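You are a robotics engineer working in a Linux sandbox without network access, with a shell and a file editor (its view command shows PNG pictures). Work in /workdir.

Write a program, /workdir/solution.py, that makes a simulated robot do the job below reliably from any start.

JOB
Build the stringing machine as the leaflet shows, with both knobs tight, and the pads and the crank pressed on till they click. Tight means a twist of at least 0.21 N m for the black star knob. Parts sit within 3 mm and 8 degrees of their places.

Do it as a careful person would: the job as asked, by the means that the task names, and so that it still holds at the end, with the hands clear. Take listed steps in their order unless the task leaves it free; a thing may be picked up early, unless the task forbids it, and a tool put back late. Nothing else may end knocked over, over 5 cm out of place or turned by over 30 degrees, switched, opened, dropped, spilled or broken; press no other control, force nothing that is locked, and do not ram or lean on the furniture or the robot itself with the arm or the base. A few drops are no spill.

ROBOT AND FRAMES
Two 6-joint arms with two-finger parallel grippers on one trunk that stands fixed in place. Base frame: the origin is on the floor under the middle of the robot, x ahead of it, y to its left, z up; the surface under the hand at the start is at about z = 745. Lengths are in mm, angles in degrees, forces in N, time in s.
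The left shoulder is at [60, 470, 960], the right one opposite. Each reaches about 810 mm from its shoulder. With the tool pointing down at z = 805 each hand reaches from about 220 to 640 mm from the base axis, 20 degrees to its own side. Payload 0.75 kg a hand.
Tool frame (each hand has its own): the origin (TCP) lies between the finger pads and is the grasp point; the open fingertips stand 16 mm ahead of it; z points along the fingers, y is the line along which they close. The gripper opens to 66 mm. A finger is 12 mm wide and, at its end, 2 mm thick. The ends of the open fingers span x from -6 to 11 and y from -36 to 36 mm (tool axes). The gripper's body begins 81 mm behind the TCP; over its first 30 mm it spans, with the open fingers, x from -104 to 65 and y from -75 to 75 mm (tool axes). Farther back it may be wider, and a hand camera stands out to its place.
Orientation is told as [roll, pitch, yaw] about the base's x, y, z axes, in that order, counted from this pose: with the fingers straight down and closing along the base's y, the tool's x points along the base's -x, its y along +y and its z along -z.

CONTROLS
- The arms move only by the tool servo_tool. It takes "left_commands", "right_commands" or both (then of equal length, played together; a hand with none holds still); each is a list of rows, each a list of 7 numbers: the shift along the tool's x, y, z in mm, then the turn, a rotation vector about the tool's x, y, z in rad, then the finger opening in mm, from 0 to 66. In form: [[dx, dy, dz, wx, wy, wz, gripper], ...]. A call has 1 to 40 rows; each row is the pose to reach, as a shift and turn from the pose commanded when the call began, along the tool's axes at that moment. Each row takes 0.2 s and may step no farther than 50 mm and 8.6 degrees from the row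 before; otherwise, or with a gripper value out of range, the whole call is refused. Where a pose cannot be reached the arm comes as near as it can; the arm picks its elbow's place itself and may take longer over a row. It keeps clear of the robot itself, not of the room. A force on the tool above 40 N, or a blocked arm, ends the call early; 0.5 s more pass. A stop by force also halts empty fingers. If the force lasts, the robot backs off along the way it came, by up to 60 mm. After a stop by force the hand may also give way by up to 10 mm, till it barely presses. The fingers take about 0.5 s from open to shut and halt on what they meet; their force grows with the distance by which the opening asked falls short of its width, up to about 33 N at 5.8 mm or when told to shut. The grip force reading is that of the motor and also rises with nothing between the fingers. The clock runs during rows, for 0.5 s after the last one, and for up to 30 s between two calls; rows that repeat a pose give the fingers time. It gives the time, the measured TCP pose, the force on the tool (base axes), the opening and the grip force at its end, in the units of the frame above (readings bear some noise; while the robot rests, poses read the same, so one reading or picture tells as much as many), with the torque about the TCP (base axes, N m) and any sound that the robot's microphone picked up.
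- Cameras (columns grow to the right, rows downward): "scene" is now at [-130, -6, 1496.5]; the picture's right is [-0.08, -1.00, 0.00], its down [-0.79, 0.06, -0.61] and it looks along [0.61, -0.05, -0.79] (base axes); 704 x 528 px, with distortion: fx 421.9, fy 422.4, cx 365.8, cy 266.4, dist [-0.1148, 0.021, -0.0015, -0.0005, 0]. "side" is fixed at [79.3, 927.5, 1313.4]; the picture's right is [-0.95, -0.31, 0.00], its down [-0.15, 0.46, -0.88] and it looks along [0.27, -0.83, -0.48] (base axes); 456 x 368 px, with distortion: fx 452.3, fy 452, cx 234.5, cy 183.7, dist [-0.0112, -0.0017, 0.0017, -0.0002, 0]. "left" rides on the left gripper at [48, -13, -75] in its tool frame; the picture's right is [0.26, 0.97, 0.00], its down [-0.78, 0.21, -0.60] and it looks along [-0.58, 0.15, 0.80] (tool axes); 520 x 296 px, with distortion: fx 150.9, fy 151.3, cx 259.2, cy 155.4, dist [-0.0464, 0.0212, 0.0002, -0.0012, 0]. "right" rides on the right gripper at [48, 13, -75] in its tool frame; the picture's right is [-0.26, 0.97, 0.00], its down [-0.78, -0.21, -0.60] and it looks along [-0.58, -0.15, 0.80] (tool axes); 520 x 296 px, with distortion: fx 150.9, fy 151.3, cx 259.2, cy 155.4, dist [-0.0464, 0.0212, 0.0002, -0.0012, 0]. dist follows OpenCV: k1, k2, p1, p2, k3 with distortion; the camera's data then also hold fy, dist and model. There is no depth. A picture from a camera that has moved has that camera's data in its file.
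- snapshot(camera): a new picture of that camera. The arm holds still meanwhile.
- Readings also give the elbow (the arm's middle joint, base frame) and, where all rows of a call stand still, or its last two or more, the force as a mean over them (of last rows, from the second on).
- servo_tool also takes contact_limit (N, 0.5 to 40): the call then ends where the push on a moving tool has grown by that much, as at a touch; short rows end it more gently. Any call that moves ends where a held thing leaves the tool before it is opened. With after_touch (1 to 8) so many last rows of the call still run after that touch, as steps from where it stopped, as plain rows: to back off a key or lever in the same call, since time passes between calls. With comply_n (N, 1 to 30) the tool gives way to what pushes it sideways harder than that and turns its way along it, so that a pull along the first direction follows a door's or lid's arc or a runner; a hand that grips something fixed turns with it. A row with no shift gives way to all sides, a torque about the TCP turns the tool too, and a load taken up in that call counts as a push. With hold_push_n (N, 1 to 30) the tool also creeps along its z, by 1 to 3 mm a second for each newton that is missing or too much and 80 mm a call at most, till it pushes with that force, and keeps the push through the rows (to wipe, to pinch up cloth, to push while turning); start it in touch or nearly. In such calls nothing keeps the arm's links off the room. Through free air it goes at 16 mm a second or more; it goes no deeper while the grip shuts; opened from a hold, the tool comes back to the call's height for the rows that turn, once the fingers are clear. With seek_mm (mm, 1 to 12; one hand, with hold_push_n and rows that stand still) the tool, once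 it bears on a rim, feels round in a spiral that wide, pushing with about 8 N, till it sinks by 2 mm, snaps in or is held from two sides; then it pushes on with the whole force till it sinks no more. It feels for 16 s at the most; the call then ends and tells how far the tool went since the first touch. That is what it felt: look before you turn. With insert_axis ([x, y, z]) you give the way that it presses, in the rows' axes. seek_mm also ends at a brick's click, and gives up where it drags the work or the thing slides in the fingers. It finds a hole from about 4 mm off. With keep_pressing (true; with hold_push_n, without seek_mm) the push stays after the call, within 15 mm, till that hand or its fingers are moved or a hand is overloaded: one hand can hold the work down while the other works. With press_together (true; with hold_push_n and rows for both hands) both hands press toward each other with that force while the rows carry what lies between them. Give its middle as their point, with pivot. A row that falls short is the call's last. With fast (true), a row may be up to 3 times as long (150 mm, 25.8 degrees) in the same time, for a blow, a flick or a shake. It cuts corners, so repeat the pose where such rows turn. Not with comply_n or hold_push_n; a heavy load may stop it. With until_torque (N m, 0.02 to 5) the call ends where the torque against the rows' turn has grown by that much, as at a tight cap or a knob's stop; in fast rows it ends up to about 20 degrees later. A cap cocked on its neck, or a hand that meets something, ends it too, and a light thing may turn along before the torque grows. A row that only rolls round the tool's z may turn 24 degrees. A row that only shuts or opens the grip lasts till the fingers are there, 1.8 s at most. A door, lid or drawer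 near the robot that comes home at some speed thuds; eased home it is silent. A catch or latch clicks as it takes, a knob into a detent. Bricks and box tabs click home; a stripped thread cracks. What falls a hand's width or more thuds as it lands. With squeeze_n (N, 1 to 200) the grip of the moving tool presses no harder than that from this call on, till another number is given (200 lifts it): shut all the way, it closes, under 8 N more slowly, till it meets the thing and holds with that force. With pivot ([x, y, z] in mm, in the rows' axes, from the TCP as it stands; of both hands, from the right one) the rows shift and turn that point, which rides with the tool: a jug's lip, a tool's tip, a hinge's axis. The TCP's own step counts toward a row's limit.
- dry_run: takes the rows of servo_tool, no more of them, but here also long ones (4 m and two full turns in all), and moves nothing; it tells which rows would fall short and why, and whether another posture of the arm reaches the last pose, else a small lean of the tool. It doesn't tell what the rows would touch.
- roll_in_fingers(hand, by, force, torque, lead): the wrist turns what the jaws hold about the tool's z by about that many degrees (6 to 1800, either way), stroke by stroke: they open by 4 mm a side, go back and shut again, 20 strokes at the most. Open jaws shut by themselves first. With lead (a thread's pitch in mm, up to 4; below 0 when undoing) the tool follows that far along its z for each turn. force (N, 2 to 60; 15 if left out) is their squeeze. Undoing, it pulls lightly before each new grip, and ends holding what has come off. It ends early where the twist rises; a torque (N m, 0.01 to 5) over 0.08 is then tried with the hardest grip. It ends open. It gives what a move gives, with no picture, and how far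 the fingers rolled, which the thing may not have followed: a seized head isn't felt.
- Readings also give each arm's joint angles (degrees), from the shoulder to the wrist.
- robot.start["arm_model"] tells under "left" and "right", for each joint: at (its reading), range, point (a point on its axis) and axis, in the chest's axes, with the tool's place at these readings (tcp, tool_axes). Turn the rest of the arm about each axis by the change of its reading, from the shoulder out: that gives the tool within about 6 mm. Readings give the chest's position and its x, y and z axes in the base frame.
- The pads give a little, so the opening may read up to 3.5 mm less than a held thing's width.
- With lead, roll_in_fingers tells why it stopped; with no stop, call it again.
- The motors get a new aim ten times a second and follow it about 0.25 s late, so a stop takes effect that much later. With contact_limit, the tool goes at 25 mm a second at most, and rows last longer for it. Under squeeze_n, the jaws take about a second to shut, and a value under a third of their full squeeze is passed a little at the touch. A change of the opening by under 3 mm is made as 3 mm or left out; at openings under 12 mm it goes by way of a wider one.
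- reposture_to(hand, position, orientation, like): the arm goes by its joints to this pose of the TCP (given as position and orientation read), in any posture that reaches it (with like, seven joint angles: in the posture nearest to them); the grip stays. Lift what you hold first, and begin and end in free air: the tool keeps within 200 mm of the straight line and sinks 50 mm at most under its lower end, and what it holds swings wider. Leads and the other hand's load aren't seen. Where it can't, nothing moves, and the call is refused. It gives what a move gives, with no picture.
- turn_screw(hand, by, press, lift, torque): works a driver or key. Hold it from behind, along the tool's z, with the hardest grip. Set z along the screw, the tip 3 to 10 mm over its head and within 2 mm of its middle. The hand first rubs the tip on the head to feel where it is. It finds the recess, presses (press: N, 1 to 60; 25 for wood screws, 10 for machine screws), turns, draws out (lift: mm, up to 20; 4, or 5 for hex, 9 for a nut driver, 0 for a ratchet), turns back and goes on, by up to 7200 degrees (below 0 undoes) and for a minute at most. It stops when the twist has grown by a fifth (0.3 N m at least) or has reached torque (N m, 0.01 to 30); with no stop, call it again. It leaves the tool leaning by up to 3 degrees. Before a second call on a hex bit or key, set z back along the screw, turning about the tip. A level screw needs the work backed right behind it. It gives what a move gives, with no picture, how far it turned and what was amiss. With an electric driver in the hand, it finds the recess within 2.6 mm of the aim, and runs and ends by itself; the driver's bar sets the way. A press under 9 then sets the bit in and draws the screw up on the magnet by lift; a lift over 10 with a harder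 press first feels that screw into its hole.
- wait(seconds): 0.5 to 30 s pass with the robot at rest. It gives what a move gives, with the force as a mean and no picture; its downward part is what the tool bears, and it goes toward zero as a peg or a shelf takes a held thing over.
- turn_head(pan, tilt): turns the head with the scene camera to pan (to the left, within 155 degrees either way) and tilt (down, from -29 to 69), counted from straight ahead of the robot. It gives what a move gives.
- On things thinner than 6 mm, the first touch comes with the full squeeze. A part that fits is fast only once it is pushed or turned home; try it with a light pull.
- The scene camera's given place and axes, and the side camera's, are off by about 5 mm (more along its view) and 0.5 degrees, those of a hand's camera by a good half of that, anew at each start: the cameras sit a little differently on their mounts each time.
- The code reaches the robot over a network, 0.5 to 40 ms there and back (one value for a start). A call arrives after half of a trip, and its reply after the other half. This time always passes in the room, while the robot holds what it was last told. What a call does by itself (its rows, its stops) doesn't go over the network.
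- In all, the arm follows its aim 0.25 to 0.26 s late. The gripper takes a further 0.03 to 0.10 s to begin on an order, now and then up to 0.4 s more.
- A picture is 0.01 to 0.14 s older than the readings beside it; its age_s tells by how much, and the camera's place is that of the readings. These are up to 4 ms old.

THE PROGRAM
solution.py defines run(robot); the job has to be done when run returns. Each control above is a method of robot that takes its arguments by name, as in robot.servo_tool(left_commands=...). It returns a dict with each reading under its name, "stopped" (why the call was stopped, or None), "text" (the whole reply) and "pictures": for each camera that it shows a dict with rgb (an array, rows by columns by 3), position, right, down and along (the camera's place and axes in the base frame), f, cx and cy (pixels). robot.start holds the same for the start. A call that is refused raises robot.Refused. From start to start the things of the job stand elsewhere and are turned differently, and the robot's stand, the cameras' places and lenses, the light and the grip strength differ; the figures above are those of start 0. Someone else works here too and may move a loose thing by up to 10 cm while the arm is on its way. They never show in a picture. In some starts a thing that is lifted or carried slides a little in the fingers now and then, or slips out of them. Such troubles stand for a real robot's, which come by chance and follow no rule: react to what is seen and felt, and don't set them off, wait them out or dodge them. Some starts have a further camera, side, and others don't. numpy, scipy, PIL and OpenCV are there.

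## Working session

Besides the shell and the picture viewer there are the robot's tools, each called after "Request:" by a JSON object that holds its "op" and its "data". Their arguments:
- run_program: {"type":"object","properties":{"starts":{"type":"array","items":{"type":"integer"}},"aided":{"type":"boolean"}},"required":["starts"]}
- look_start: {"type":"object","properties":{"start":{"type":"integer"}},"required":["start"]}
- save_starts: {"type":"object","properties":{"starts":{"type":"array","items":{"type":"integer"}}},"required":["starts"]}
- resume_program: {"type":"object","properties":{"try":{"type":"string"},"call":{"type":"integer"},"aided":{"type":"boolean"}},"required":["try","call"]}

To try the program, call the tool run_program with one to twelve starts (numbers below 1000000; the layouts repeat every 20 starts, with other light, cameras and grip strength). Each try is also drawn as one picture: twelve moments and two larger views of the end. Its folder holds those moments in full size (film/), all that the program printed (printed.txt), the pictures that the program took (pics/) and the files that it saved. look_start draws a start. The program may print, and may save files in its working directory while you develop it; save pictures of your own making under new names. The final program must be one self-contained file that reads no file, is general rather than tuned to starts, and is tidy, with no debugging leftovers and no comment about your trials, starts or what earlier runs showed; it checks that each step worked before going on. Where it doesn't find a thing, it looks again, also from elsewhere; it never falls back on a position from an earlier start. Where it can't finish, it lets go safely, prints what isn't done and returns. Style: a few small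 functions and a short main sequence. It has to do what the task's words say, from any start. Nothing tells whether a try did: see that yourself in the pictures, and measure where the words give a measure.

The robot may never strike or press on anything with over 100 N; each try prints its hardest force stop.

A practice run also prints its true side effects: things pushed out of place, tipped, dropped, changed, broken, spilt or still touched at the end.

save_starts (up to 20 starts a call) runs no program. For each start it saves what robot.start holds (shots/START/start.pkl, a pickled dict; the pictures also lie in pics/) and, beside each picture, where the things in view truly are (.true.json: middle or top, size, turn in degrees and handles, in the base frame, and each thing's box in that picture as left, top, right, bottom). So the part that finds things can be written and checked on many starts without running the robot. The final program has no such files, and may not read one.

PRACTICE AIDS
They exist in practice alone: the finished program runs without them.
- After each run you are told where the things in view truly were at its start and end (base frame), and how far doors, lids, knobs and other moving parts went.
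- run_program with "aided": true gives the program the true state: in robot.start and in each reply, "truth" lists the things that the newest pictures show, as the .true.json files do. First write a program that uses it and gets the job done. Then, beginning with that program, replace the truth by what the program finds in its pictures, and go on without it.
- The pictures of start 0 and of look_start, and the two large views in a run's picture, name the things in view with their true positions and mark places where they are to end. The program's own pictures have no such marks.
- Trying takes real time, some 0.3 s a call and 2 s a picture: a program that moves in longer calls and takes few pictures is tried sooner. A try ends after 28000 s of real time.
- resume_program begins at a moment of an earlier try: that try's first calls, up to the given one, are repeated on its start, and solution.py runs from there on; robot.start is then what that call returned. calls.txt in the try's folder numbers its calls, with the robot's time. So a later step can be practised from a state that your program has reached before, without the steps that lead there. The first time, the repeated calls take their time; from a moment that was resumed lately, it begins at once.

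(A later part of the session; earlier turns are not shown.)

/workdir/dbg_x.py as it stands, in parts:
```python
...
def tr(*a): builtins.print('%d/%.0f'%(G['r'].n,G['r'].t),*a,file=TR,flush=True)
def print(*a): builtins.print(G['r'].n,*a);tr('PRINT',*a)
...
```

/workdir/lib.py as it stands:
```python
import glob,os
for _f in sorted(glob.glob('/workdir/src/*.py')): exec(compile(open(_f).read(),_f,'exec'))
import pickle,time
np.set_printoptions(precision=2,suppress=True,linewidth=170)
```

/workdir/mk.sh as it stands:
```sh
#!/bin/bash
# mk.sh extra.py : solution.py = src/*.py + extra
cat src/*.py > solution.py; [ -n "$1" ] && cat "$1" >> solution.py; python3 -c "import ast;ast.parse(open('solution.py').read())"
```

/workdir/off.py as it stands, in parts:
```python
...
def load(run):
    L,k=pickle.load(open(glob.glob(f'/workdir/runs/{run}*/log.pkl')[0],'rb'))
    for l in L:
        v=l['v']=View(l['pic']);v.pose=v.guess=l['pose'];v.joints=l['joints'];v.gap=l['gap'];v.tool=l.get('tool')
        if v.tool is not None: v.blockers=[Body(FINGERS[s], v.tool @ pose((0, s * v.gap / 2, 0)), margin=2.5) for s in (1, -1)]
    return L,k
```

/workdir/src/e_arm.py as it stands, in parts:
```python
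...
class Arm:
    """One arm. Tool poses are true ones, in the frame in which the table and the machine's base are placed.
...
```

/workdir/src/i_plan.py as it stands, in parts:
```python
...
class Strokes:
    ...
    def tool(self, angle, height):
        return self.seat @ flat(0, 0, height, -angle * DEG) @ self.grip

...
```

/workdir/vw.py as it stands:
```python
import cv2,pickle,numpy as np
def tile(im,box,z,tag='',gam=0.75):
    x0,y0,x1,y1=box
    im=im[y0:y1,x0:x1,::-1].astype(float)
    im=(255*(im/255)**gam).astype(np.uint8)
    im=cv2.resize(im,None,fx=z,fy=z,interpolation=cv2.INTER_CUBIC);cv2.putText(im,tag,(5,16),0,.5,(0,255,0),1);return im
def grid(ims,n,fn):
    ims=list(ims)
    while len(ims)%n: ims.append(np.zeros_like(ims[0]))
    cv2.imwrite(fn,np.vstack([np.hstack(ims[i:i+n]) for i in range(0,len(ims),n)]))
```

```bash
cd /workdir && cat t39.py; python3 t39.py | tail -30 | cut -c1-220; cat xd.py | head -30
```

```text
import re,glob,pickle,numpy as np,sys
from off import *
np.set_printoptions(precision=0,suppress=True,linewidth=200)
for r in sorted(glob.glob('runs/04[289]_*')+glob.glob('runs/05[1-9]_*')):
    L=open(r+'/trace.txt').readlines();k=None
    for i,l in enumerate(L):
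        m=re.search(r'^(\d+)/.*the (\w+) slipped out of the (\w+)',l)
        if m:
            k=k or pickle.load(open(r+'/views.pkl','rb'));n=int(m[1]);s=1 if m[3]=='left' else -1
            c=[c for c in k['calls'] if c[1]==s and c[0]<n][-1]
            f=next((re.findall(r"\('%s', .*?\)"%m[2],x) for x in L[i:] if 'found' in x and "('%s'"%m[2] in x),None)
            nt=[x for x in L[:i] if ' take ' in x][-1]
            print(r[5:],n,m[2],'calls since take',n-int(nt.split('/')[0]),'before',chain(s,c[6])[0][:3,3],f)
042_start48 282 fork calls since take 32 before [ 525. -314.  771.] ["('fork', 530, -297, 766, 0.68)"]
042_start58 262 tower calls since take 32 before [ 444. -473.  784.] ["('tower', 432, -475, 777, 0.82)"]
048_start65 231 tower calls since take 38 before [ 400. -557.  784.] ["('tower', 404, -566, 776, 0.77)"]
048_start70 274 fork calls since take 3 before [462. 151. 927.] None
048_start71 859 fork calls since take 1 before [350. 130. 815.] ["('fork', 301, 244, 756, 0.69)"]
049_start70 282 fork calls since take 2 before [567. 208. 818.] ["('fork', 535, 237, 765, 0.62)"]
049_start70 352 fork calls since take 33 before [ 565. -470.  772.] ["('fork', 544, -474, 765, 0.62)"]
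049_start70 1140 crank calls since take 65 before [ 352. -466.  777.] ["('crank', 324, -483, 765, 0.59)"]
049_start73 278 fork calls since take 30 before [561. 246. 770.] ["('fork', 541, 253, 765, 0.65)"]
049_start79 989 crank calls since take 6 before [ 417. -417.  811.] ["('crank', 444, -401, 774, 0.57)"]
049_start80 185 tower calls since take 2 before [401. 281. 835.] ["('tower', 377, 272, 775, 0.73)"]
051_start76 260 tower calls since take 2 before [ 417. -507.  839.] ["('tower', 376, -532, 777, 0.81)"]
051_start77 1355 wheel calls since take 1 before [ 341. -349.  827.] ["('wheel', 343, -349, 759, 0.68)"]
051_start77 1436 crank calls since take 1 before [ 372. -416.  828.] ["('crank', 397, -380, 774, 0.68)"]
051_start82 967 crank calls since take 28 before [ 379. -460.  769.] ["('crank', 348, -486, 761, 0.7)"]
051_start88 923 wheel calls since take 1 before [ 288. -257.  827.] ["('wheel', 309, -222, 759, 0.69)"]
051_start88 944 wheel calls since take 22 before [ 318. -227.  773.] ["('wheel', 309, -225, 757, 0.55)"]
052_start100 242 fork calls since take 2 before [556. 381. 826.] ["('fork', 550, 399, 765, 0.62)"]
052_start100 280 fork calls since take 40 before [551. 375. 774.] ["('fork', 547, 394, 765, 0.62)"]
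052_start96 326 fork calls since take 43 before [ 547. -509.  770.] ["('fork', 557, -531, 765, 0.67)"]
052_start97 1195 crank calls since take 21 before [ 374. -414.  774.] ["('crank', 376, -417, 774, 0.71)"]

import pickle
def landing(a,spot):
    tool=a.tool();tip=carry(tool,[0,0,20]);steps=joint_steps(a.side,a.joints+a.errors[:6],tip-a.errors[6:9])[:3]
    swing=steps[:,1]/steps[2,1]
    return (spot-tip-swing*(spot-tip)[2])[:2],(steps-np.outer(swing,steps[2]))[:2],(spot-tip)[2]/steps[2,1]
def point_at(a,spot,mode):
    L=[]
    for _ in range(6):
        miss,effect,_=landing(a,spot);L.append(np.linalg.norm(miss))
        if L[-1]<.35: break
        dq=np.zeros(6);dq[3:5]=np.linalg.solve(effect[:,3:5],miss);dq[abs(dq)<.05*DEG]=0
        way=np.where(dq!=0,np.sign(dq),a.way)
        if mode==0: aim=a.aim+dq+FRICTION*(way-a.way)
        elif mode==1: aim=a.aim+dq+FRICTION*(way-a.way)*.6
        else: aim=np.where(dq!=0,a.joints+dq+FRICTION*way,a.aim)
        a.way=way;a.send(np.linspace(a.aim,aim,3)[1:])
    return L
def swing(a,dq):
    way=np.sign(dq);aim=a.aim.copy();aim[1]=a.joints[1]+dq-sag(a.side,a.joints)[1]+FRICTION[1]*way;a.way[1]=way
    a.send(np.linspace(a.aim,aim,7)[1:])
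def run(robot):
    w=World(robot);a=w.arms[0];w.arms[1].jump_to(parked(-1));rng=np.random.default_rng(0);out={}
    for pi,q in enumerate(([45,36,47,-1,75,2],[35,8,85,20,70,-30],[45,30,80,30,25,10])):
        q=np.array(q)*DEG;a.jump_to(q);t0=a.tool()
        for mode in range(3):
            a.slide_to(shifted(t0,Z*10));a.slide_to(t0);s0=carry(t0,[0,0,20])-Z*6;R=[]
            for r in range(9):
                spot=s0+np.r_[rng.normal(0,1,2),0];L=point_at(a,spot,mode);j=a.joints;m0,_,dq=landing(a,spot)
                swing(a,dq*2);m1=landing(a,spot)[0];z=carry(a.tool(),[0,0,20])[2]-spot[2];dj=(a.joints-j)/DEGTraceback (most recent call last):
  File "/workdir/t39.py", line 5, in <module>
    L=open(r+'/trace.txt').readlines();k=None
      ~~~~^^^^^^^^^^^^^^^^
FileNotFoundError: [Errno 2] No such file or directory: 'runs/054_start106/trace.txt'
```

```bash
cd /workdir && cat > xf.py <<'EOF'

import os as _os
_rng=np.random.default_rng(int(_os.getcwd().split('start')[-1]) if 'start' in _os.getcwd() else 0)
_play3,_rows3=Arm.play,Arm.rows_to
def _rows(self,tools):
    d=_rows3(self,tools)
    if G.get('open_from') is not None:
        for row in list(d.values())[0][G.pop('open_from'):]: row[6]=float(min(self.width+9,66))
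    return d
def _playx(self,aims,options):
    if self.held and G.get('carrying') is not self.as_taken:
        G['carrying']=self.as_taken
        p={'fork':.3,'tower':.3,'crank':.4,'wheel':.4,'bar':.3,'ring':.3,'drum':.3}.get(self.held.kind.name,0.04)
        G['fall']=int(_rng.integers(2,13)) if _rng.random()<p else None
    if self.held and G.get('fall') is not None:
        if G['fall']<len(aims):
            k=G.pop('fall');G['open_from']=k;aims=(list(aims)+[aims[-1]]*3)[:k+3]
            _play3(self,aims,options);_play3(self,[self.aim]*3,{})
            tr('DROP',self.held.kind.name,self.tool()[:3,3],'gap',self.gap)
            return True
        G['fall']-=len(aims)
    return _play3(self,aims,options)
Arm.play,Arm.rows_to=_playx,_rows
EOF
cat dbg.py xf.py > dbg_x.py; ./mk.sh dbg_x.py; sed -i "s/glob.glob('runs\/05\[1-9\]_\*')/glob.glob('runs\/05[1235-9]_*')/" t39.py
```

```text
(no output)
```

Request:
{"op": "run_program", "data": {"starts": [119,120,121,122,123,124,125,126,127,128], "aided": true}}

```text
start 119: the program ran to its end; ended at 3436 s after 1326 calls; force stops 0; side effects: none; picture: runs/055_start119/film.png
truly, at the start (base frame, mm): white bearing ring middle [378.0, 214.0, 760.0], turned 141.0 degrees; turntable bar middle [247.0, -133.0, 786.0], turned -92.0 degrees; yellow lock pin middle [257.0, 353.0, 775.0], turned 169.0 degrees; black tower middle [409.0, 352.0, 776.0], turned 93.0 degrees; support fork middle [532.0, 358.0, 765.0], turned 39.0 degrees; black tower middle [477.0, -496.0, 776.0], turned 99.0 degrees; support fork middle [552.0, -385.0, 765.0], turned 69.0 degrees; toothed wheel middle [291.0, -374.0, 759.0], turned 90.0 degrees; green string drum middle [386.0, -374.0, 771.0], turned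 90.0 degrees; black star knob middle [266.0, 185.0, 765.0], turned 135.0 degrees; red side pad middle [219.0, 308.0, 754.0], turned 89.0 degrees; red side pad middle [308.0, 246.0, 764.0], turned 45.0 degrees; black star knob middle [398.0, -526.0, 765.0], turned -119.0 degrees; red side pad middle [295.0, -566.0, 755.0], turned 75.0 degrees; red side pad middle [259.0, -429.0, 764.0], turned -108.0 degrees; winding crank middle [361.0, -463.0, 764.0], turned -62.0 degrees
truly, at the end (base frame, mm): white bearing ring middle [436.0, -25.0, 785.0], turned -79.0 degrees; turntable bar middle [437.0, -24.0, 832.0], turned -90.0 degrees; yellow lock pin middle [437.0, -85.0, 804.0], turned -59.0 degrees; black tower middle [437.0, 126.0, 827.0], turned 90.0 degrees; support fork middle [437.0, 117.0, 861.0], turned -90.0 degrees; black tower middle [436.0, -175.0, 827.0], turned 89.0 degrees; support fork middle [436.0, -165.0, 861.0], turned 89.0 degrees; toothed wheel middle [436.0, -262.0, 829.0], turned 131.0 degrees; green string drum middle [436.0, -262.0, 851.0], turned 105.0 degrees; black star knob middle [437.0, 126.0, 871.0], turned -115.0 degrees; red side pad middle [507.0, 83.0, 870.0], turned -178.0 degrees; red side pad middle [367.0, 83.0, 870.0], turned -152.0 degrees; black star knob middle [436.0, -174.0, 871.0], turned -177.0 degrees; red side pad middle [366.0, -131.0, 870.0], turned 76.0 degrees; red side pad middle [506.0, -133.0, 870.0], turned 143.0 degrees; winding crank middle [436.0, -286.0, 889.0], turned -90.0 degrees
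202 trying again: the tower slipped out of the left hand
241 trying again: the tower slipped out of the left hand
280 trying again: the tower is no longer where it was
349 trying again: the tower slipped out of the right hand
413 trying again: the fork slipped out of the left hand
481 trying again: the fork slipped out of the right hand
1125 trying again: the wheel slipped out of the right hand
1159 trying again: the wheel slipped out of the right hand
1326 the stringing machine is built
calls 1326 robot 3436 s real 2438 s MB 431

start 120: the program ran to its end; ended at 3115 s after 1313 calls; force stops 0; side effects: none; picture: runs/055_start120/film.png
truly, at the start (base frame, mm): white bearing ring middle [398.0, 371.0, 760.0], turned -71.0 degrees; turntable bar middle [269.0, -31.0, 786.0], turned 95.0 degrees; yellow lock pin middle [268.0, 383.0, 775.0], turned 95.0 degrees; black tower middle [405.0, 284.0, 776.0], turned 18.0 degrees; support fork middle [558.0, 400.0, 765.0], turned 74.0 degrees; black tower middle [396.0, -413.0, 776.0], turned 90.0 degrees; support fork middle [564.0, -386.0, 765.0], turned -140.0 degrees; toothed wheel middle [276.0, -266.0, 759.0], turned 161.0 degrees; green string drum middle [386.0, -274.0, 771.0], turned 90.0 degrees; black star knob middle [230.0, 297.0, 759.0], turned 100.0 degrees; red side pad middle [303.0, 334.0, 764.0], turned 141.0 degrees; red side pad middle [357.0, 455.0, 764.0], turned 106.0 degrees; black star knob middle [391.0, -345.0, 765.0], turned 90.0 degrees; red side pad middle [383.0, -464.0, 755.0], turned -12.0 degrees; red side pad middle [264.0, -373.0, 764.0], turned -9.0 degrees; winding crank middle [324.0, -379.0, 774.0], turned -90.0 degrees
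truly, at the end (base frame, mm): white bearing ring middle [437.0, 76.0, 785.0], turned -101.0 degrees; turntable bar middle [437.0, 76.0, 832.0], turned 90.0 degrees; yellow lock pin middle [436.0, 15.0, 804.0], turned -165.0 degrees; black tower middle [437.0, 226.0, 827.0], turned 0.0 degrees; support fork middle [437.0, 217.0, 861.0], turned -90.0 degrees; black tower middle [437.0, -74.0, 827.0], turned 0.0 degrees; support fork middle [437.0, -65.0, 861.0], turned 90.0 degrees; toothed wheel middle [435.0, -162.0, 829.0], turned 89.0 degrees; green string drum middle [436.0, -161.0, 851.0], turned 93.0 degrees; black star knob middle [437.0, 226.0, 871.0], turned -115.0 degrees; red side pad middle [367.0, 183.0, 870.0], turned -36.0 degrees; red side pad middle [507.0, 184.0, 870.0], turned 110.0 degrees; black star knob middle [437.0, -74.0, 871.0], turned 119.0 degrees; red side pad middle [367.0, -32.0, 870.0], turned -21.0 degrees; red side pad middle [507.0, -32.0, 870.0], turned -54.0 degrees; winding crank middle [436.0, -186.0, 889.0], turned -91.0 degrees
99 trying again: the bar slipped out of the left hand
406 trying again: the knob slipped out of the left hand
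1075 trying again: the wheel slipped out of the right hand
1102 trying again: the wheel slipped out of the right hand
1132 trying again: the wheel slipped out of the right hand
1171 trying again: the wheel slipped out of the right hand
1313 the stringing machine is built
calls 1313 robot 3115 s real 2420 s MB 423

start 121: the program ran to its end; ended at 3412 s after 1268 calls; force stops 0; side effects: none; picture: runs/055_start121/film.png
truly, at the start (base frame, mm): white bearing ring middle [271.0, 392.0, 758.0], turned -53.0 degrees; turntable bar middle [339.0, 0.0, 786.0], turned 106.0 degrees; yellow lock pin middle [313.0, 297.0, 775.0], turned 96.0 degrees; black tower middle [435.0, 438.0, 773.0], turned 83.0 degrees; support fork middle [638.0, 312.0, 763.0], turned -84.0 degrees; black tower middle [421.0, -476.0, 776.0], turned -59.0 degrees; support fork middle [597.0, -343.0, 765.0], turned -100.0 degrees; toothed wheel middle [320.0, -325.0, 759.0], turned 44.0 degrees; green string drum middle [435.0, -320.0, 771.0], turned 89.0 degrees; black star knob middle [464.0, 329.0, 765.0], turned 161.0 degrees; red side pad middle [370.0, 296.0, 764.0], turned -42.0 degrees; red side pad middle [309.0, 215.0, 755.0], turned 140.0 degrees; black star knob middle [451.0, -393.0, 765.0], turned 89.0 degrees; red side pad middle [278.0, -507.0, 754.0], turned -39.0 degrees; red side pad middle [311.0, -422.0, 764.0], turned -17.0 degrees; winding crank middle [370.0, -424.0, 774.0], turned -91.0 degrees
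truly, at the end (base frame, mm): white bearing ring middle [486.0, 25.0, 785.0], turned 58.0 degrees; turntable bar middle [487.0, 25.0, 832.0], turned 90.0 degrees; yellow lock pin middle [487.0, -35.0, 804.0], turned -74.0 degrees; black tower middle [486.0, 175.0, 827.0], turned 90.0 degrees; support fork middle [486.0, 166.0, 861.0], turned -90.0 degrees; black tower middle [487.0, -125.0, 827.0], turned 180.0 degrees; support fork middle [487.0, -116.0, 861.0], turned 90.0 degrees; toothed wheel middle [486.0, -212.0, 829.0], turned 73.0 degrees; green string drum middle [486.0, -212.0, 851.0], turned 91.0 degrees; black star knob middle [486.0, 175.0, 871.0], turned 125.0 degrees; red side pad middle [556.0, 134.0, 870.0], turned -134.0 degrees; red side pad middle [416.0, 133.0, 870.0], turned 15.0 degrees; black star knob middle [488.0, -125.0, 871.0], turned -55.0 degrees; red side pad middle [417.0, -82.0, 870.0], turned -135.0 degrees; red side pad middle [557.0, -83.0, 870.0], turned 109.0 degrees; winding crank middle [486.0, -237.0, 889.0], turned -90.0 degrees
107 trying again: the bar slipped out of the left hand
418 trying again: the fork slipped out of the right hand
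449 trying again: the fork slipped out of the right hand
1124 trying again: the wheel slipped out of the right hand
1268 the stringing machine is built
calls 1268 robot 3412 s real 2388 s MB 454

start 122: the program ran to its end; ended at 3523 s after 1246 calls; force stops 0; side effects: none; picture: runs/055_start122/film.png
truly, at the start (base frame, mm): white bearing ring middle [380.0, 423.0, 760.0], turned 2.0 degrees; turntable bar middle [311.0, -78.0, 786.0], turned -81.0 degrees; yellow lock pin middle [484.0, 374.0, 775.0], turned 153.0 degrees; black tower middle [297.0, 444.0, 773.0], turned -31.0 degrees; support fork middle [601.0, 345.0, 765.0], turned 80.0 degrees; black tower middle [481.0, -454.0, 776.0], turned -58.0 degrees; support fork middle [591.0, -459.0, 765.0], turned 177.0 degrees; toothed wheel middle [355.0, -313.0, 759.0], turned 88.0 degrees; green string drum middle [431.0, -311.0, 771.0], turned 91.0 degrees; black star knob middle [294.0, 293.0, 765.0], turned 140.0 degrees; red side pad middle [467.0, 323.0, 764.0], turned 30.0 degrees; red side pad middle [382.0, 336.0, 764.0], turned -53.0 degrees; black star knob middle [438.0, -382.0, 765.0], turned 91.0 degrees; red side pad middle [285.0, -304.0, 764.0], turned 8.0 degrees; red side pad middle [288.0, -514.0, 754.0], turned -2.0 degrees; winding crank middle [358.0, -483.0, 762.0], turned 78.0 degrees
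truly, at the end (base frame, mm): white bearing ring middle [486.0, 25.0, 785.0], turned 123.0 degrees; turntable bar middle [487.0, 26.0, 832.0], turned 90.0 degrees; yellow lock pin middle [486.0, -35.0, 804.0], turned -90.0 degrees; black tower middle [488.0, 175.0, 827.0], turned 90.0 degrees; support fork middle [488.0, 166.0, 861.0], turned -90.0 degrees; black tower middle [486.0, -124.0, 827.0], turned -91.0 degrees; support fork middle [486.0, -115.0, 861.0], turned 90.0 degrees; toothed wheel middle [485.0, -212.0, 829.0], turned 56.0 degrees; green string drum middle [486.0, -212.0, 851.0], turned 98.0 degrees; black star knob middle [488.0, 176.0, 871.0], turned 122.0 degrees; red side pad middle [418.0, 134.0, 870.0], turned 22.0 degrees; red side pad middle [558.0, 133.0, 870.0], turned -45.0 degrees; black star knob middle [486.0, -124.0, 871.0], turned -59.0 degrees; red side pad middle [556.0, -83.0, 870.0], turned -49.0 degrees; red side pad middle [416.0, -82.0, 870.0], turned 164.0 degrees; winding crank middle [486.0, -237.0, 889.0], turned -89.0 degrees
101 trying again: the bar slipped out of the right hand
132 trying again: the bar slipped out of the right hand
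316 trying again: the tower slipped out of the right hand
400 trying again: the fork slipped out of the left hand
893 trying again: the pad is no longer where it was
1021 trying again: the wheel slipped out of the right hand
1114 trying again: the crank slipped out of the right hand
1164 trying again: the crank slipped out of the right hand
1185 trying again: the crank slipped out of the right hand
1246 the stringing machine is built
calls 1246 robot 3523 s real 2465 s MB 453

start 123: the program ran to its end; ended at 4262 s after 1634 calls; force stops 0; side effects: none; picture: runs/055_start123/film.png
truly, at the start (base frame, mm): white bearing ring middle [425.0, 370.0, 760.0], turned 93.0 degrees; turntable bar middle [320.0, 58.0, 786.0], turned -111.0 degrees; yellow lock pin middle [340.0, 396.0, 775.0], turned 66.0 degrees; black tower middle [391.0, 434.0, 776.0], turned 115.0 degrees; support fork middle [570.0, 453.0, 765.0], turned 15.0 degrees; black tower middle [446.0, -363.0, 776.0], turned 90.0 degrees; support fork middle [610.0, -361.0, 765.0], turned -131.0 degrees; toothed wheel middle [340.0, -252.0, 759.0], turned 41.0 degrees; green string drum middle [436.0, -224.0, 771.0], turned 90.0 degrees; black star knob middle [280.0, 476.0, 765.0], turned 12.0 degrees; red side pad middle [281.0, 354.0, 764.0], turned -11.0 degrees; red side pad middle [324.0, 467.0, 764.0], turned -7.0 degrees; black star knob middle [441.0, -295.0, 765.0], turned 90.0 degrees; red side pad middle [313.0, -335.0, 764.0], turned -158.0 degrees; red side pad middle [397.0, -413.0, 755.0], turned 85.0 degrees; winding crank middle [526.0, -230.0, 764.0], turned 25.0 degrees
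truly, at the end (base frame, mm): white bearing ring middle [486.0, 125.0, 785.0], turned 78.0 degrees; turntable bar middle [487.0, 126.0, 832.0], turned 90.0 degrees; yellow lock pin middle [486.0, 65.0, 804.0], turned 104.0 degrees; black tower middle [486.0, 276.0, 827.0], turned 90.0 degrees; support fork middle [486.0, 266.0, 861.0], turned -90.0 degrees; black tower middle [488.0, -25.0, 827.0], turned 90.0 degrees; support fork middle [488.0, -16.0, 861.0], turned 90.0 degrees; toothed wheel middle [487.0, -112.0, 829.0], turned 178.0 degrees; green string drum middle [486.0, -112.0, 851.0], turned -130.0 degrees; black star knob middle [486.0, 276.0, 871.0], turned -57.0 degrees; red side pad middle [416.0, 233.0, 870.0], turned 16.0 degrees; red side pad middle [556.0, 234.0, 870.0], turned 80.0 degrees; black star knob middle [488.0, -24.0, 871.0], turned 119.0 degrees; red side pad middle [558.0, 18.0, 870.0], turned -36.0 degrees; red side pad middle [418.0, 17.0, 870.0], turned 57.0 degrees; winding crank middle [486.0, -136.0, 889.0], turned -90.0 degrees
100 trying again: the bar slipped out of the left hand
134 trying again: the bar slipped out of the left hand
166 trying again: the bar slipped out of the left hand
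198 trying again: the bar slipped out of the left hand
234 trying again: the bar slipped out of the left hand
369 trying again: the tower slipped out of the right hand
407 trying again: the tower slipped out of the right hand
538 trying again: the fork slipped out of the right hand
755 trying again: the knob is no longer where it was
1216 trying again: the pad slipped out of the left hand
1435 trying again: the crank slipped out of the right hand
1495 trying again: the crank slipped out of the right hand
1634 the stringing machine is built
calls 1634 robot 4262 s real 3031 s MB 457

start 124: the program ran to its end; ended at 4334 s after 1727 calls; force stops 0; side effects: none; picture: runs/055_start124/film.png
truly, at the start (base frame, mm): white bearing ring middle [370.0, 141.0, 757.0], turned -6.0 degrees; turntable bar middle [442.0, -166.0, 786.0], turned 75.0 degrees; yellow lock pin middle [500.0, 289.0, 775.0], turned 88.0 degrees; black tower middle [569.0, 318.0, 776.0], turned 107.0 degrees; support fork middle [656.0, 195.0, 765.0], turned 178.0 degrees; black tower middle [523.0, -568.0, 776.0], turned 86.0 degrees; support fork middle [683.0, -527.0, 765.0], turned -120.0 degrees; toothed wheel middle [427.0, -423.0, 759.0], turned 86.0 degrees; green string drum middle [522.0, -428.0, 771.0], turned 86.0 degrees; black star knob middle [458.0, 220.0, 765.0], turned 0.0 degrees; red side pad middle [383.0, 302.0, 764.0], turned 16.0 degrees; red side pad middle [415.0, 220.0, 764.0], turned 57.0 degrees; black star knob middle [484.0, -507.0, 765.0], turned 27.0 degrees; red side pad middle [387.0, -513.0, 764.0], turned -89.0 degrees; red side pad middle [391.0, -473.0, 764.0], turned -14.0 degrees; winding crank middle [440.0, -590.0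, 762.0], turned 101.0 degrees
truly, at the end (base frame, mm): white bearing ring middle [586.0, -76.0, 785.0], turned -65.0 degrees; turntable bar middle [586.0, -75.0, 832.0], turned 91.0 degrees; yellow lock pin middle [587.0, -135.0, 804.0], turned 136.0 degrees; black tower middle [582.0, 74.0, 827.0], turned -178.0 degrees; support fork middle [583.0, 66.0, 861.0], turned -88.0 degrees; black tower middle [589.0, -226.0, 827.0], turned 91.0 degrees; support fork middle [589.0, -217.0, 861.0], turned 91.0 degrees; toothed wheel middle [585.0, -312.0, 829.0], turned 71.0 degrees; green string drum middle [586.0, -312.0, 851.0], turned 127.0 degrees; black star knob middle [582.0, 75.0, 871.0], turned 58.0 degrees; red side pad middle [654.0, 35.0, 870.0], turned 117.0 degrees; red side pad middle [514.0, 30.0, 870.0], turned 142.0 degrees; black star knob middle [590.0, -225.0, 871.0], turned 64.0 degrees; red side pad middle [518.0, -185.0, 870.0], turned -5.0 degrees; red side pad middle [658.0, -182.0, 870.0], turned -138.0 degrees; winding crank middle [587.0, -337.0, 889.0], turned -88.0 degrees
328 trying again: the fork slipped out of the left hand
452 trying again: the fork slipped out of the right hand
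1225 trying again: the wheel slipped out of the right hand
1254 trying again: the wheel slipped out of the right hand
1306 trying again: the drum slipped out of the right hand
1373 trying again: the crank slipped out of the right hand
1407 trying again: the crank slipped out of the right hand
1466 trying again: the crank slipped out of the right hand
1727 the stringing machine is built
calls 1727 robot 4334 s real 2928 s MB 465

start 125: the program ran to its end; ended at 3094 s after 1176 calls; force stops 0; side effects: none; picture: runs/055_start125/film.png
truly, at the start (base frame, mm): white bearing ring middle [425.0, 144.0, 760.0], turned -97.0 degrees; turntable bar middle [279.0, -162.0, 786.0], turned -77.0 degrees; yellow lock pin middle [298.0, 225.0, 775.0], turned 64.0 degrees; black tower middle [380.0, 343.0, 773.0], turned 95.0 degrees; support fork middle [567.0, 290.0, 765.0], turned 79.0 degrees; black tower middle [399.0, -560.0, 776.0], turned 86.0 degrees; support fork middle [526.0, -590.0, 765.0], turned 121.0 degrees; toothed wheel middle [291.0, -420.0, 759.0], turned -58.0 degrees; green string drum middle [399.0, -420.0, 771.0], turned 86.0 degrees; black star knob middle [254.0, 135.0, 765.0], turned -110.0 degrees; red side pad middle [313.0, 139.0, 764.0], turned 57.0 degrees; red side pad middle [352.0, 235.0, 764.0], turned 111.0 degrees; black star knob middle [399.0, -491.0, 765.0], turned 86.0 degrees; red side pad middle [238.0, -577.0, 764.0], turned 117.0 degrees; red side pad middle [240.0, -508.0, 764.0], turned 176.0 degrees; winding crank middle [331.0, -583.0, 764.0], turned -20.0 degrees
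truly, at the end (base frame, mm): white bearing ring middle [436.0, -75.0, 785.0], turned -66.0 degrees; turntable bar middle [437.0, -74.0, 832.0], turned -90.0 degrees; yellow lock pin middle [437.0, -135.0, 804.0], turned -88.0 degrees; black tower middle [437.0, 75.0, 827.0], turned -179.0 degrees; support fork middle [437.0, 66.0, 861.0], turned -89.0 degrees; black tower middle [437.0, -224.0, 827.0], turned 1.0 degrees; support fork middle [437.0, -216.0, 861.0], turned 90.0 degrees; toothed wheel middle [436.0, -312.0, 829.0], turned -85.0 degrees; green string drum middle [436.0, -312.0, 851.0], turned 113.0 degrees; black star knob middle [436.0, 76.0, 871.0], turned -64.0 degrees; red side pad middle [367.0, 32.0, 870.0], turned -5.0 degrees; red side pad middle [507.0, 34.0, 870.0], turned -115.0 degrees; black star knob middle [437.0, -224.0, 871.0], turned 65.0 degrees; red side pad middle [367.0, -183.0, 870.0], turned -7.0 degrees; red side pad middle [507.0, -182.0, 870.0], turned 132.0 degrees; winding crank middle [436.0, -337.0, 889.0], turned -90.0 degrees
176 trying again: the tower slipped out of the left hand
206 trying again: the tower is no longer where it was
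919 trying again: the wheel slipped out of the right hand
951 trying again: the wheel slipped out of the right hand
1033 trying again: the crank slipped out of the right hand
1068 trying again: the crank slipped out of the right hand
1176 the stringing machine is built
calls 1176 robot 3094 s real 2364 s MB 426

start 126: the program ran to its end; ended at 3613 s after 1321 calls; force stops 0; side effects: none; picture: runs/055_start126/film.png
truly, at the start (base frame, mm): white bearing ring middle [294.0, 328.0, 759.0], turned -114.0 degrees; turntable bar middle [289.0, 34.0, 786.0], turned -87.0 degrees; yellow lock pin middle [391.0, 220.0, 766.0], turned -124.0 degrees; black tower middle [459.0, 419.0, 776.0], turned -94.0 degrees; support fork middle [587.0, 309.0, 765.0], turned 18.0 degrees; black tower middle [384.0, -423.0, 776.0], turned 11.0 degrees; support fork middle [576.0, -409.0, 765.0], turned 75.0 degrees; toothed wheel middle [347.0, -321.0, 759.0], turned 88.0 degrees; green string drum middle [442.0, -324.0, 771.0], turned 88.0 degrees; black star knob middle [425.0, 336.0, 765.0], turned 14.0 degrees; red side pad middle [296.0, 442.0, 754.0], turned -172.0 degrees; red side pad middle [326.0, 235.0, 764.0], turned 128.0 degrees; black star knob middle [453.0, -382.0, 765.0], turned -147.0 degrees; red side pad middle [305.0, -388.0, 764.0], turned 75.0 degrees; red side pad middle [252.0, -470.0, 754.0], turned -95.0 degrees; winding crank middle [314.0, -484.0, 761.0], turned -94.0 degrees
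truly, at the end (base frame, mm): white bearing ring middle [486.0, 25.0, 785.0], turned 9.0 degrees; turntable bar middle [487.0, 25.0, 832.0], turned -90.0 degrees; yellow lock pin middle [487.0, -35.0, 804.0], turned -75.0 degrees; black tower middle [487.0, 175.0, 827.0], turned 0.0 degrees; support fork middle [487.0, 166.0, 861.0], turned -90.0 degrees; black tower middle [486.0, -125.0, 827.0], turned 0.0 degrees; support fork middle [486.0, -116.0, 861.0], turned 90.0 degrees; toothed wheel middle [486.0, -212.0, 829.0], turned 102.0 degrees; green string drum middle [486.0, -212.0, 851.0], turned 100.0 degrees; black star knob middle [487.0, 175.0, 871.0], turned 3.0 degrees; red side pad middle [557.0, 133.0, 870.0], turned -14.0 degrees; red side pad middle [417.0, 133.0, 870.0], turned 79.0 degrees; black star knob middle [486.0, -125.0, 871.0], turned -177.0 degrees; red side pad middle [556.0, -83.0, 870.0], turned -60.0 degrees; red side pad middle [416.0, -83.0, 870.0], turned 164.0 degrees; winding crank middle [486.0, -237.0, 889.0], turned -90.0 degrees
83 trying again: the ring slipped out of the left hand
127 trying again: the ring slipped out of the left hand
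193 trying again: the bar slipped out of the left hand
382 trying again: the tower slipped out of the right hand
445 trying again: the fork slipped out of the left hand
510 trying again: the fork slipped out of the right hand
542 trying again: the fork slipped out of the right hand
1224 trying again: the crank slipped out of the right hand
1321 the stringing machine is built
calls 1321 robot 3613 s real 2521 s MB 460

start 127: the program ran to its end; ended at 3265 s after 1269 calls; force stops 0; side effects: none; picture: runs/055_start127/film.png
truly, at the start (base frame, mm): white bearing ring middle [439.0, 310.0, 760.0], turned 90.0 degrees; turntable bar middle [330.0, -8.0, 786.0], turned 95.0 degrees; yellow lock pin middle [410.0, 391.0, 775.0], turned -59.0 degrees; black tower middle [404.0, 490.0, 773.0], turned -44.0 degrees; support fork middle [565.0, 354.0, 765.0], turned -87.0 degrees; black tower middle [325.0, -393.0, 776.0], turned 176.0 degrees; support fork middle [588.0, -346.0, 765.0], turned 105.0 degrees; toothed wheel middle [337.0, -264.0, 759.0], turned 91.0 degrees; green string drum middle [432.0, -263.0, 771.0], turned 91.0 degrees; black star knob middle [286.0, 388.0, 765.0], turned 131.0 degrees; red side pad middle [377.0, 351.0, 764.0], turned 18.0 degrees; red side pad middle [346.0, 421.0, 764.0], turned 87.0 degrees; black star knob middle [458.0, -426.0, 765.0], turned -153.0 degrees; red side pad middle [253.0, -330.0, 754.0], turned -98.0 degrees; red side pad middle [249.0, -307.0, 754.0], turned 94.0 degrees; winding crank middle [392.0, -342.0, 764.0], turned -162.0 degrees
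truly, at the end (base frame, mm): white bearing ring middle [486.0, 75.0, 785.0], turned 27.0 degrees; turntable bar middle [486.0, 75.0, 832.0], turned 90.0 degrees; yellow lock pin middle [487.0, 15.0, 804.0], turned 45.0 degrees; black tower middle [485.0, 225.0, 827.0], turned -90.0 degrees; support fork middle [485.0, 216.0, 861.0], turned -90.0 degrees; black tower middle [487.0, -74.0, 827.0], turned 90.0 degrees; support fork middle [487.0, -66.0, 861.0], turned 90.0 degrees; toothed wheel middle [486.0, -162.0, 829.0], turned 89.0 degrees; green string drum middle [487.0, -162.0, 851.0], turned 93.0 degrees; black star knob middle [485.0, 225.0, 871.0], turned 121.0 degrees; red side pad middle [415.0, 183.0, 870.0], turned 64.0 degrees; red side pad middle [555.0, 183.0, 870.0], turned 164.0 degrees; black star knob middle [487.0, -75.0, 871.0], turned -179.0 degrees; red side pad middle [557.0, -32.0, 870.0], turned 89.0 degrees; red side pad middle [417.0, -33.0, 870.0], turned -53.0 degrees; winding crank middle [486.0, -186.0, 889.0], turned -90.0 degrees
73 trying again: the ring slipped out of the left hand
101 trying again: the ring slipped out of the left hand
279 trying again: the fork slipped out of the left hand
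356 trying again: the fork slipped out of the right hand
1149 trying again: the crank slipped out of the right hand
1269 the stringing machine is built
calls 1269 robot 3265 s real 2426 s MB 456

start 128: the program ran to its end; ended at 2991 s after 1139 calls; force stops 1, the hardest at 40 N; side effects: none; picture: runs/055_start128/film.png
truly, at the start (base frame, mm): white bearing ring middle [240.0, 342.0, 760.0], turned 173.0 degrees; turntable bar middle [268.0, -10.0, 786.0], turned -89.0 degrees; yellow lock pin middle [355.0, 286.0, 766.0], turned -125.0 degrees; black tower middle [389.0, 466.0, 776.0], turned 3.0 degrees; support fork middle [609.0, 403.0, 760.0], turned 149.0 degrees; black tower middle [389.0, -398.0, 776.0], turned 89.0 degrees; support fork middle [521.0, -298.0, 765.0], turned 94.0 degrees; toothed wheel middle [287.0, -257.0, 759.0], turned 89.0 degrees; green string drum middle [382.0, -259.0, 771.0], turned 89.0 degrees; black star knob middle [224.0, 427.0, 756.0], turned -140.0 degrees; red side pad middle [371.0, 382.0, 764.0], turned -158.0 degrees; red side pad middle [338.0, 381.0, 764.0], turned -97.0 degrees; black star knob middle [386.0, -330.0, 765.0], turned 89.0 degrees; red side pad middle [229.0, -280.0, 764.0], turned -165.0 degrees; red side pad middle [206.0, -429.0, 754.0], turned 114.0 degrees; winding crank middle [324.0, -326.0, 764.0], turned 9.0 degrees
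truly, at the end (base frame, mm): white bearing ring middle [436.0, 75.0, 785.0], turned -121.0 degrees; turntable bar middle [437.0, 75.0, 832.0], turned -90.0 degrees; yellow lock pin middle [436.0, 15.0, 804.0], turned 150.0 degrees; black tower middle [436.0, 224.0, 827.0], turned 90.0 degrees; support fork middle [436.0, 215.0, 861.0], turned -89.0 degrees; black tower middle [438.0, -76.0, 827.0], turned 1.0 degrees; support fork middle [438.0, -67.0, 861.0], turned 90.0 degrees; toothed wheel middle [436.0, -161.0, 829.0], turned 53.0 degrees; green string drum middle [436.0, -161.0, 851.0], turned 106.0 degrees; black star knob middle [436.0, 225.0, 871.0], turned -113.0 degrees; red side pad middle [507.0, 183.0, 870.0], turned -72.0 degrees; red side pad middle [367.0, 182.0, 870.0], turned 53.0 degrees; black star knob middle [437.0, -75.0, 871.0], turned 124.0 degrees; red side pad middle [508.0, -33.0, 870.0], turned 108.0 degrees; red side pad middle [368.0, -34.0, 870.0], turned 8.0 degrees; winding crank middle [436.0, -187.0, 889.0], turned -90.0 degrees
114 trying again: the bar slipped out of the left hand
224 trying again: the tower slipped out of the left hand
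944 trying again: the wheel slipped out of the right hand
971 trying again: the wheel slipped out of the right hand
1139 the stringing machine is built
calls 1139 robot 2991 s real 2146 s MB 434
```

```bash
cd /workdir; awk '/===== crank/{p=1} p' runs/055_start124/trace.txt | awk -F/ '$1>1490' | cut -c1-170 | tail -40; echo; for r in runs/05[1235]_*; do echo "$r $(awk '/gauge crank/{n=0;s=""} /gauge bar/{n++; s=s" "$10} END{print n}' $r/trace.txt) $(grep -E 'gauge bar' $r/trace.txt | tail -3 | sed -E 's/.*\[(.*)\] m.*/\1/' | awk '{printf " %s",$6}')"; done | column -c 200
```

```text
1493/3860 take crank right True merit 0.67 lean 10 open 40 gap 21.8 [ 464.2 -520.4  773.8]
1501/3879   feel moved [ 0.1 -0.1 -0.6]/0 T[-3.4 -6.7  1.3] y-87 t1 bar 0.0 lean 9 set [-0.5  0. ] end [-0.3  0. ] lv 9 -0.2
1513/3897   peck moved [-0.  -0.3  0.1]/0 T[-3.1 -7.   0.1] y-87 t1 bar -0.1 lean 9 set [ 0.6 -0.4] end [1.1 0. ] lv 10 0.3
1524/3913   peck moved [ 0.  -0.4  0.1]/0 T[-3.9 -7.1 -0.1] y-87 t1 bar -0.0 lean 9 set [-0.2  0.8] end [-0.3  0.4] lv 10 -0.3
1534/3928   peck moved [ 0.  -0.4  0.2]/0 T[-4.  -7.   0.7] y-87 t1 bar 0.1 lean 9 set [-0.4 -0.6] end [-0.4 -0.8] lv 10 -0.1
1544/3942   peck moved [ 0.  -0.5  0.3]/0 T[-3.3 -7.   0.6] y-87 t1 bar 0.1 lean 9 set [-0.2  0.2] end [0.2 0.5] lv 10 0.2
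1554/3957   peck moved [-0.  -0.4  0.3]/0 T[-3.6 -7.2  0.6] y-87 t1 bar -0.0 lean 9 set [0.3 0.3] end [1.  0.8] lv 11 -0.3
1568/3977   peck moved [ 0.  -0.4  0.2]/0 T[-3.7 -6.6  0. ] y-87 t1 bar 0.0 lean 9 set [-0.5 -1. ] end [ 1.3 -0.3] lv 10 -0.2
1581/3997   peck moved [ 0.  -0.4  0.1]/0 T[-3.4 -6.7  0.7] y-87 t1 bar 0.1 lean 9 set [-0.4  0.5] end [1.4 1.4] lv 10 -0.3
1588/4007   peck moved [-0.  -0.5  0.2]/0 T[-3.8 -7.   0.7] y-88 t1 bar 0.4 lean 9 set [-0.4 -0. ] end [1.5 1. ] lv 10 -0.2
1597/4020   peck moved [-0.  -0.5  0.2]/0 T[-3.6 -6.4 -0.2] y-88 t2 bar 0.2 lean 9 set [0.6 0.5] end [2.3 0.9] lv 10 -0.2
1608/4037   peck moved [-0.  -0.5  0.1]/1 T[-3.3 -6.3 -0.1] y-88 t2 bar 0.2 lean 9 set [-0.7  0.6] end [-0.1  0.9] lv 10 -6.2
1609/4038  lower True [0.1 1.  1.7 0.1 0.  0.2] F[1.4 0.  4.6]
1615/4049    > heard: snap
1615/4049   bear right 3 F[ 9.9  3.7 24.4]
1616/4050  press None F[-7.2 -2.9  4.4]
1622/4062 gauge crank -1.1 [-1.3 -0.8 -0.   0.  -0.  -0.1] m 0.65 T[-4.  -6.   0.6] y-88 t0
1626/4076 gauge bar 8.7 [-1.9  1.7  8.6  0.   0.  -1. ] m 0.46 T[ 6.6 -5.3 -8.3] y90 t0
1637/4105 straightened
1641/4115 gauge bar 6.8 [-0.5  2.4  6.7 -0.  -0.  -0.9] m 0.43 T[ 5.9 -3.9 -6.4] y91 t0
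1659/4155 straightened
1663/4165 gauge bar 5.8 [-0.4  3.   5.8 -0.  -0.  -0.7] m 0.76 T[ 5.3 -3.9 -5.4] y91 t0
1675/4195 straightened
1679/4205 gauge bar 2.0 [-1.3  3.   0.  -0.  -0.  -0.9] m 0.83 T[ 5.3 -4.8  0.3] y91 t0
1694/4239 straightened
1698/4250 gauge bar 5.7 [-0.8  1.6  5.7 -0.   0.  -1.2] m 0.65 T[ 6.7 -4.2 -5.4] y91 t0
1708/4276 straightened
1712/4286 gauge bar 4.6 [-1.3  3.   0.  -0.  -0.  -1.4] m 0.84 T[ 5.3 -4.8  0.3] y90 t0
1721/4312 straightened
1721/4312 ===== pin
1725/4321 gauge pin 0.9 [-0.3 -0.1 -0.   0.  -0.  -0. ] m 0.46 T[ 6.1 -3.7  0.7] y136 t0
1727/4334 PRINT the stringing machine is built
bash: column: command not found
```

```bash
cd /workdir && cat off.py | head -30; python3 - <<'EOF'
import pickle,numpy as np,glob
np.set_printoptions(precision=1,suppress=True,linewidth=200)
for r in sorted(glob.glob('runs/05[1235]_*')):
    out=[];last=None
    for f in sorted(glob.glob(r+'/state_*.pkl'),key=lambda f:int(f.split('_')[-1][:-4])):
        b=pickle.load(open(f,'rb'))['base'];v=np.r_[b[:2,3],np.degrees(np.arctan2(b[1,0],b[0,0]))]
        if last is None or abs(v-last).max()>.01: out.append((f.split('_')[-1][:-4],v))
        last=v
    if len(out)>1: print(r,out)
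EOF
grep -E "gauge (bar|fork|pin|wheel|drum)" runs/055_start124/trace.txt | cut -c1-120
```

```text
from lib import *
from vw import *
def draw(view,bodies,z=2,box=None,gam=.75,blockers=(),tag=''):
    im=(255*(view.rgb[:,:,::-1]/255.)**gam).astype(np.uint8)
    x0,y0,x1,y1=box or (0,0,im.shape[1],im.shape[0])
    im=cv2.resize(im[y0:y1,x0:x1],None,fx=z,fy=z,interpolation=cv2.INTER_CUBIC)
    if bodies:
      E=Edges(view,bodies,blockers)
      if len(E.at):
        E.search(1.5);tr=E.misfit(E.points(),1.2)[1]
        for k,u in enumerate(E.at):
            c=(0,255,0) if tr[k]>.15 else (255,0,255)
            x,y=np.round((u-[x0,y0]+.5)*z-.5).astype(int)
            if 0<=x<im.shape[1] and 0<=y<im.shape[0]: im[y:y+1+(z>2),x:x+1+(z>2)]=c
    cv2.putText(im,tag,(4,14),0,.5,(255,255,0))
    return im
def around(v,pt,r=60):
    h,w=v.rgb.shape[:2];u=v.pixels(np.array([pt]))[0].astype(int);x=np.clip(u[0]-r,0,w-2*r);y=np.clip(u[1]-r,0,h-2*r);return (x,y,x+2*r,y+2*r)
class FakeArm(Arm):
    def __init__(s,name,errors=None):
        s.name=name;s.side=1 if name=='left' else -1;s.errors=np.zeros(18) if errors is None else errors;s.guess=np.zeros(18);s.sure=np.diag(ERROR_SPREADS**-2);s.gap=66
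def load(run):
    L,k=pickle.load(open(glob.glob(f'/workdir/runs/{run}*/log.pkl')[0],'rb'))
    for l in L:
        v=l['v']=View(l['pic']);v.pose=v.guess=l['pose'];v.joints=l['joints'];v.gap=l['gap'];v.tool=l.get('tool')
        if v.tool is not None: v.blockers=[Body(FINGERS[s], v.tool @ pose((0, s * v.gap / 2, 0)), margin=2.5) for s in (1, -1)]
    return L,k
runs/055_start124 [('71', array([582.8, -63. , -89.1])), ('1296', array([580.3, -63. , -88.4])), ('1356', array([582.7, -63.3, -89. ])), ('1721', array([574.9, -65.6, -86.9]))]
136/407 gauge bar 0.7 [ -1.1   0.3   0.    0.    0.  -29.9] m 0.72 T[ 0.  -6.1  0.3] y60 t0
140/418 gauge bar 1.5 [ -0.8   0.5   0.    0.    0.  -29.9] m 0.70 T[-0.2 -5.8  0.3] y60 t0
159/487 gauge bar 0.8 [-0.9  0.9  0.   0.  -0.  -0.8] m 0.76 T[ 0.4 -6.9  0.3] y89 t0
176/526 gauge bar 0.8 [-1.2  1.1  0.   0.  -0.   0.4] m 0.76 T[ 0.2 -7.2  0.3] y90 t0
239/694 gauge pin 0.2 [-0.2  0.2  0.  -0.  -0.   0.2] m 0.72 T[-0.9 -6.2  0.6] y149 t0
416/1172 gauge fork -0.3 [-0.   0.2 -0.   0.  -0.   1.1] m 0.67 T[ 2.5 -7.2  0.3] y-90 t0
504/1423 gauge fork 0.5 [ 0.1 -0.1  0.   0.  -0.  -0.3] m 0.62 T[-2.4 -7.1  0.3] y89 t0
510/1450 gauge fork 0.6 [ 0.4  0.2  0.   0.  -0.   0.8] m 0.62 T[ 3.2 -6.8  0.2] y-90 t0
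869/2276 gauge fork -0.0 [-0.   0.1 -0.   0.  -0.   0.3] m 0.63 T[-2.1 -6.9  0.3] y88 t0
994/2651 gauge fork 0.8 [-0.2  0.4  0.   0.  -0.   0.1] m 0.65 T[-2.3 -6.6  0.3] y89 t0
1047/2753 gauge fork 0.2 [-0.4  0.3  0.  -0.  -0.  -0.1] m 0.62 T[-2.3 -6.9  0.3] y88 t0
1091/2861 gauge fork 0.4 [ 0.2  0.2  0.   0.  -0.   0.5] m 0.63 T[ 2.5 -6.6  0.3] y-90 t0
1163/3007 gauge fork 0.7 [ 0.2  0.3  0.   0.  -0.   0.6] m 0.61 T[ 2.9 -6.3  0.3] y-89 t0
1296/3344 gauge wheel -0.8 [ 0.3 -0.3 -0.   0.   0.  -0.3] m 0.67 T[-4.4 -6.2 -0.7] y71 t0
1356/3481 gauge drum -1.1 [-0.5 -0.3 -0.   0.   0.   0.1] m 0.61 T[-3.4 -6.7 -0.9] y127 t0
1626/4076 gauge bar 8.7 [-1.9  1.7  8.6  0.   0.  -1. ] m 0.46 T[ 6.6 -5.3 -8.3] y90 t0
1641/4115 gauge bar 6.8 [-0.5  2.4  6.7 -0.  -0.  -0.9] m 0.43 T[ 5.9 -3.9 -6.4] y91 t0
1663/4165 gauge bar 5.8 [-0.4  3.   5.8 -0.  -0.  -0.7] m 0.76 T[ 5.3 -3.9 -5.4] y91 t0
1679/4205 gauge bar 2.0 [-1.3  3.   0.  -0.  -0.  -0.9] m 0.83 T[ 5.3 -4.8  0.3] y91 t0
1698/4250 gauge bar 5.7 [-0.8  1.6  5.7 -0.   0.  -1.2] m 0.65 T[ 6.7 -4.2 -5.4] y91 t0
1712/4286 gauge bar 4.6 [-1.3  3.   0.  -0.  -0.  -1.4] m 0.84 T[ 5.3 -4.8  0.3] y90 t0
1725/4321 gauge pin 0.9 [-0.3 -0.1 -0.   0.  -0.  -0. ] m 0.46 T[ 6.1 -3.7  0.7] y136 t0
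```

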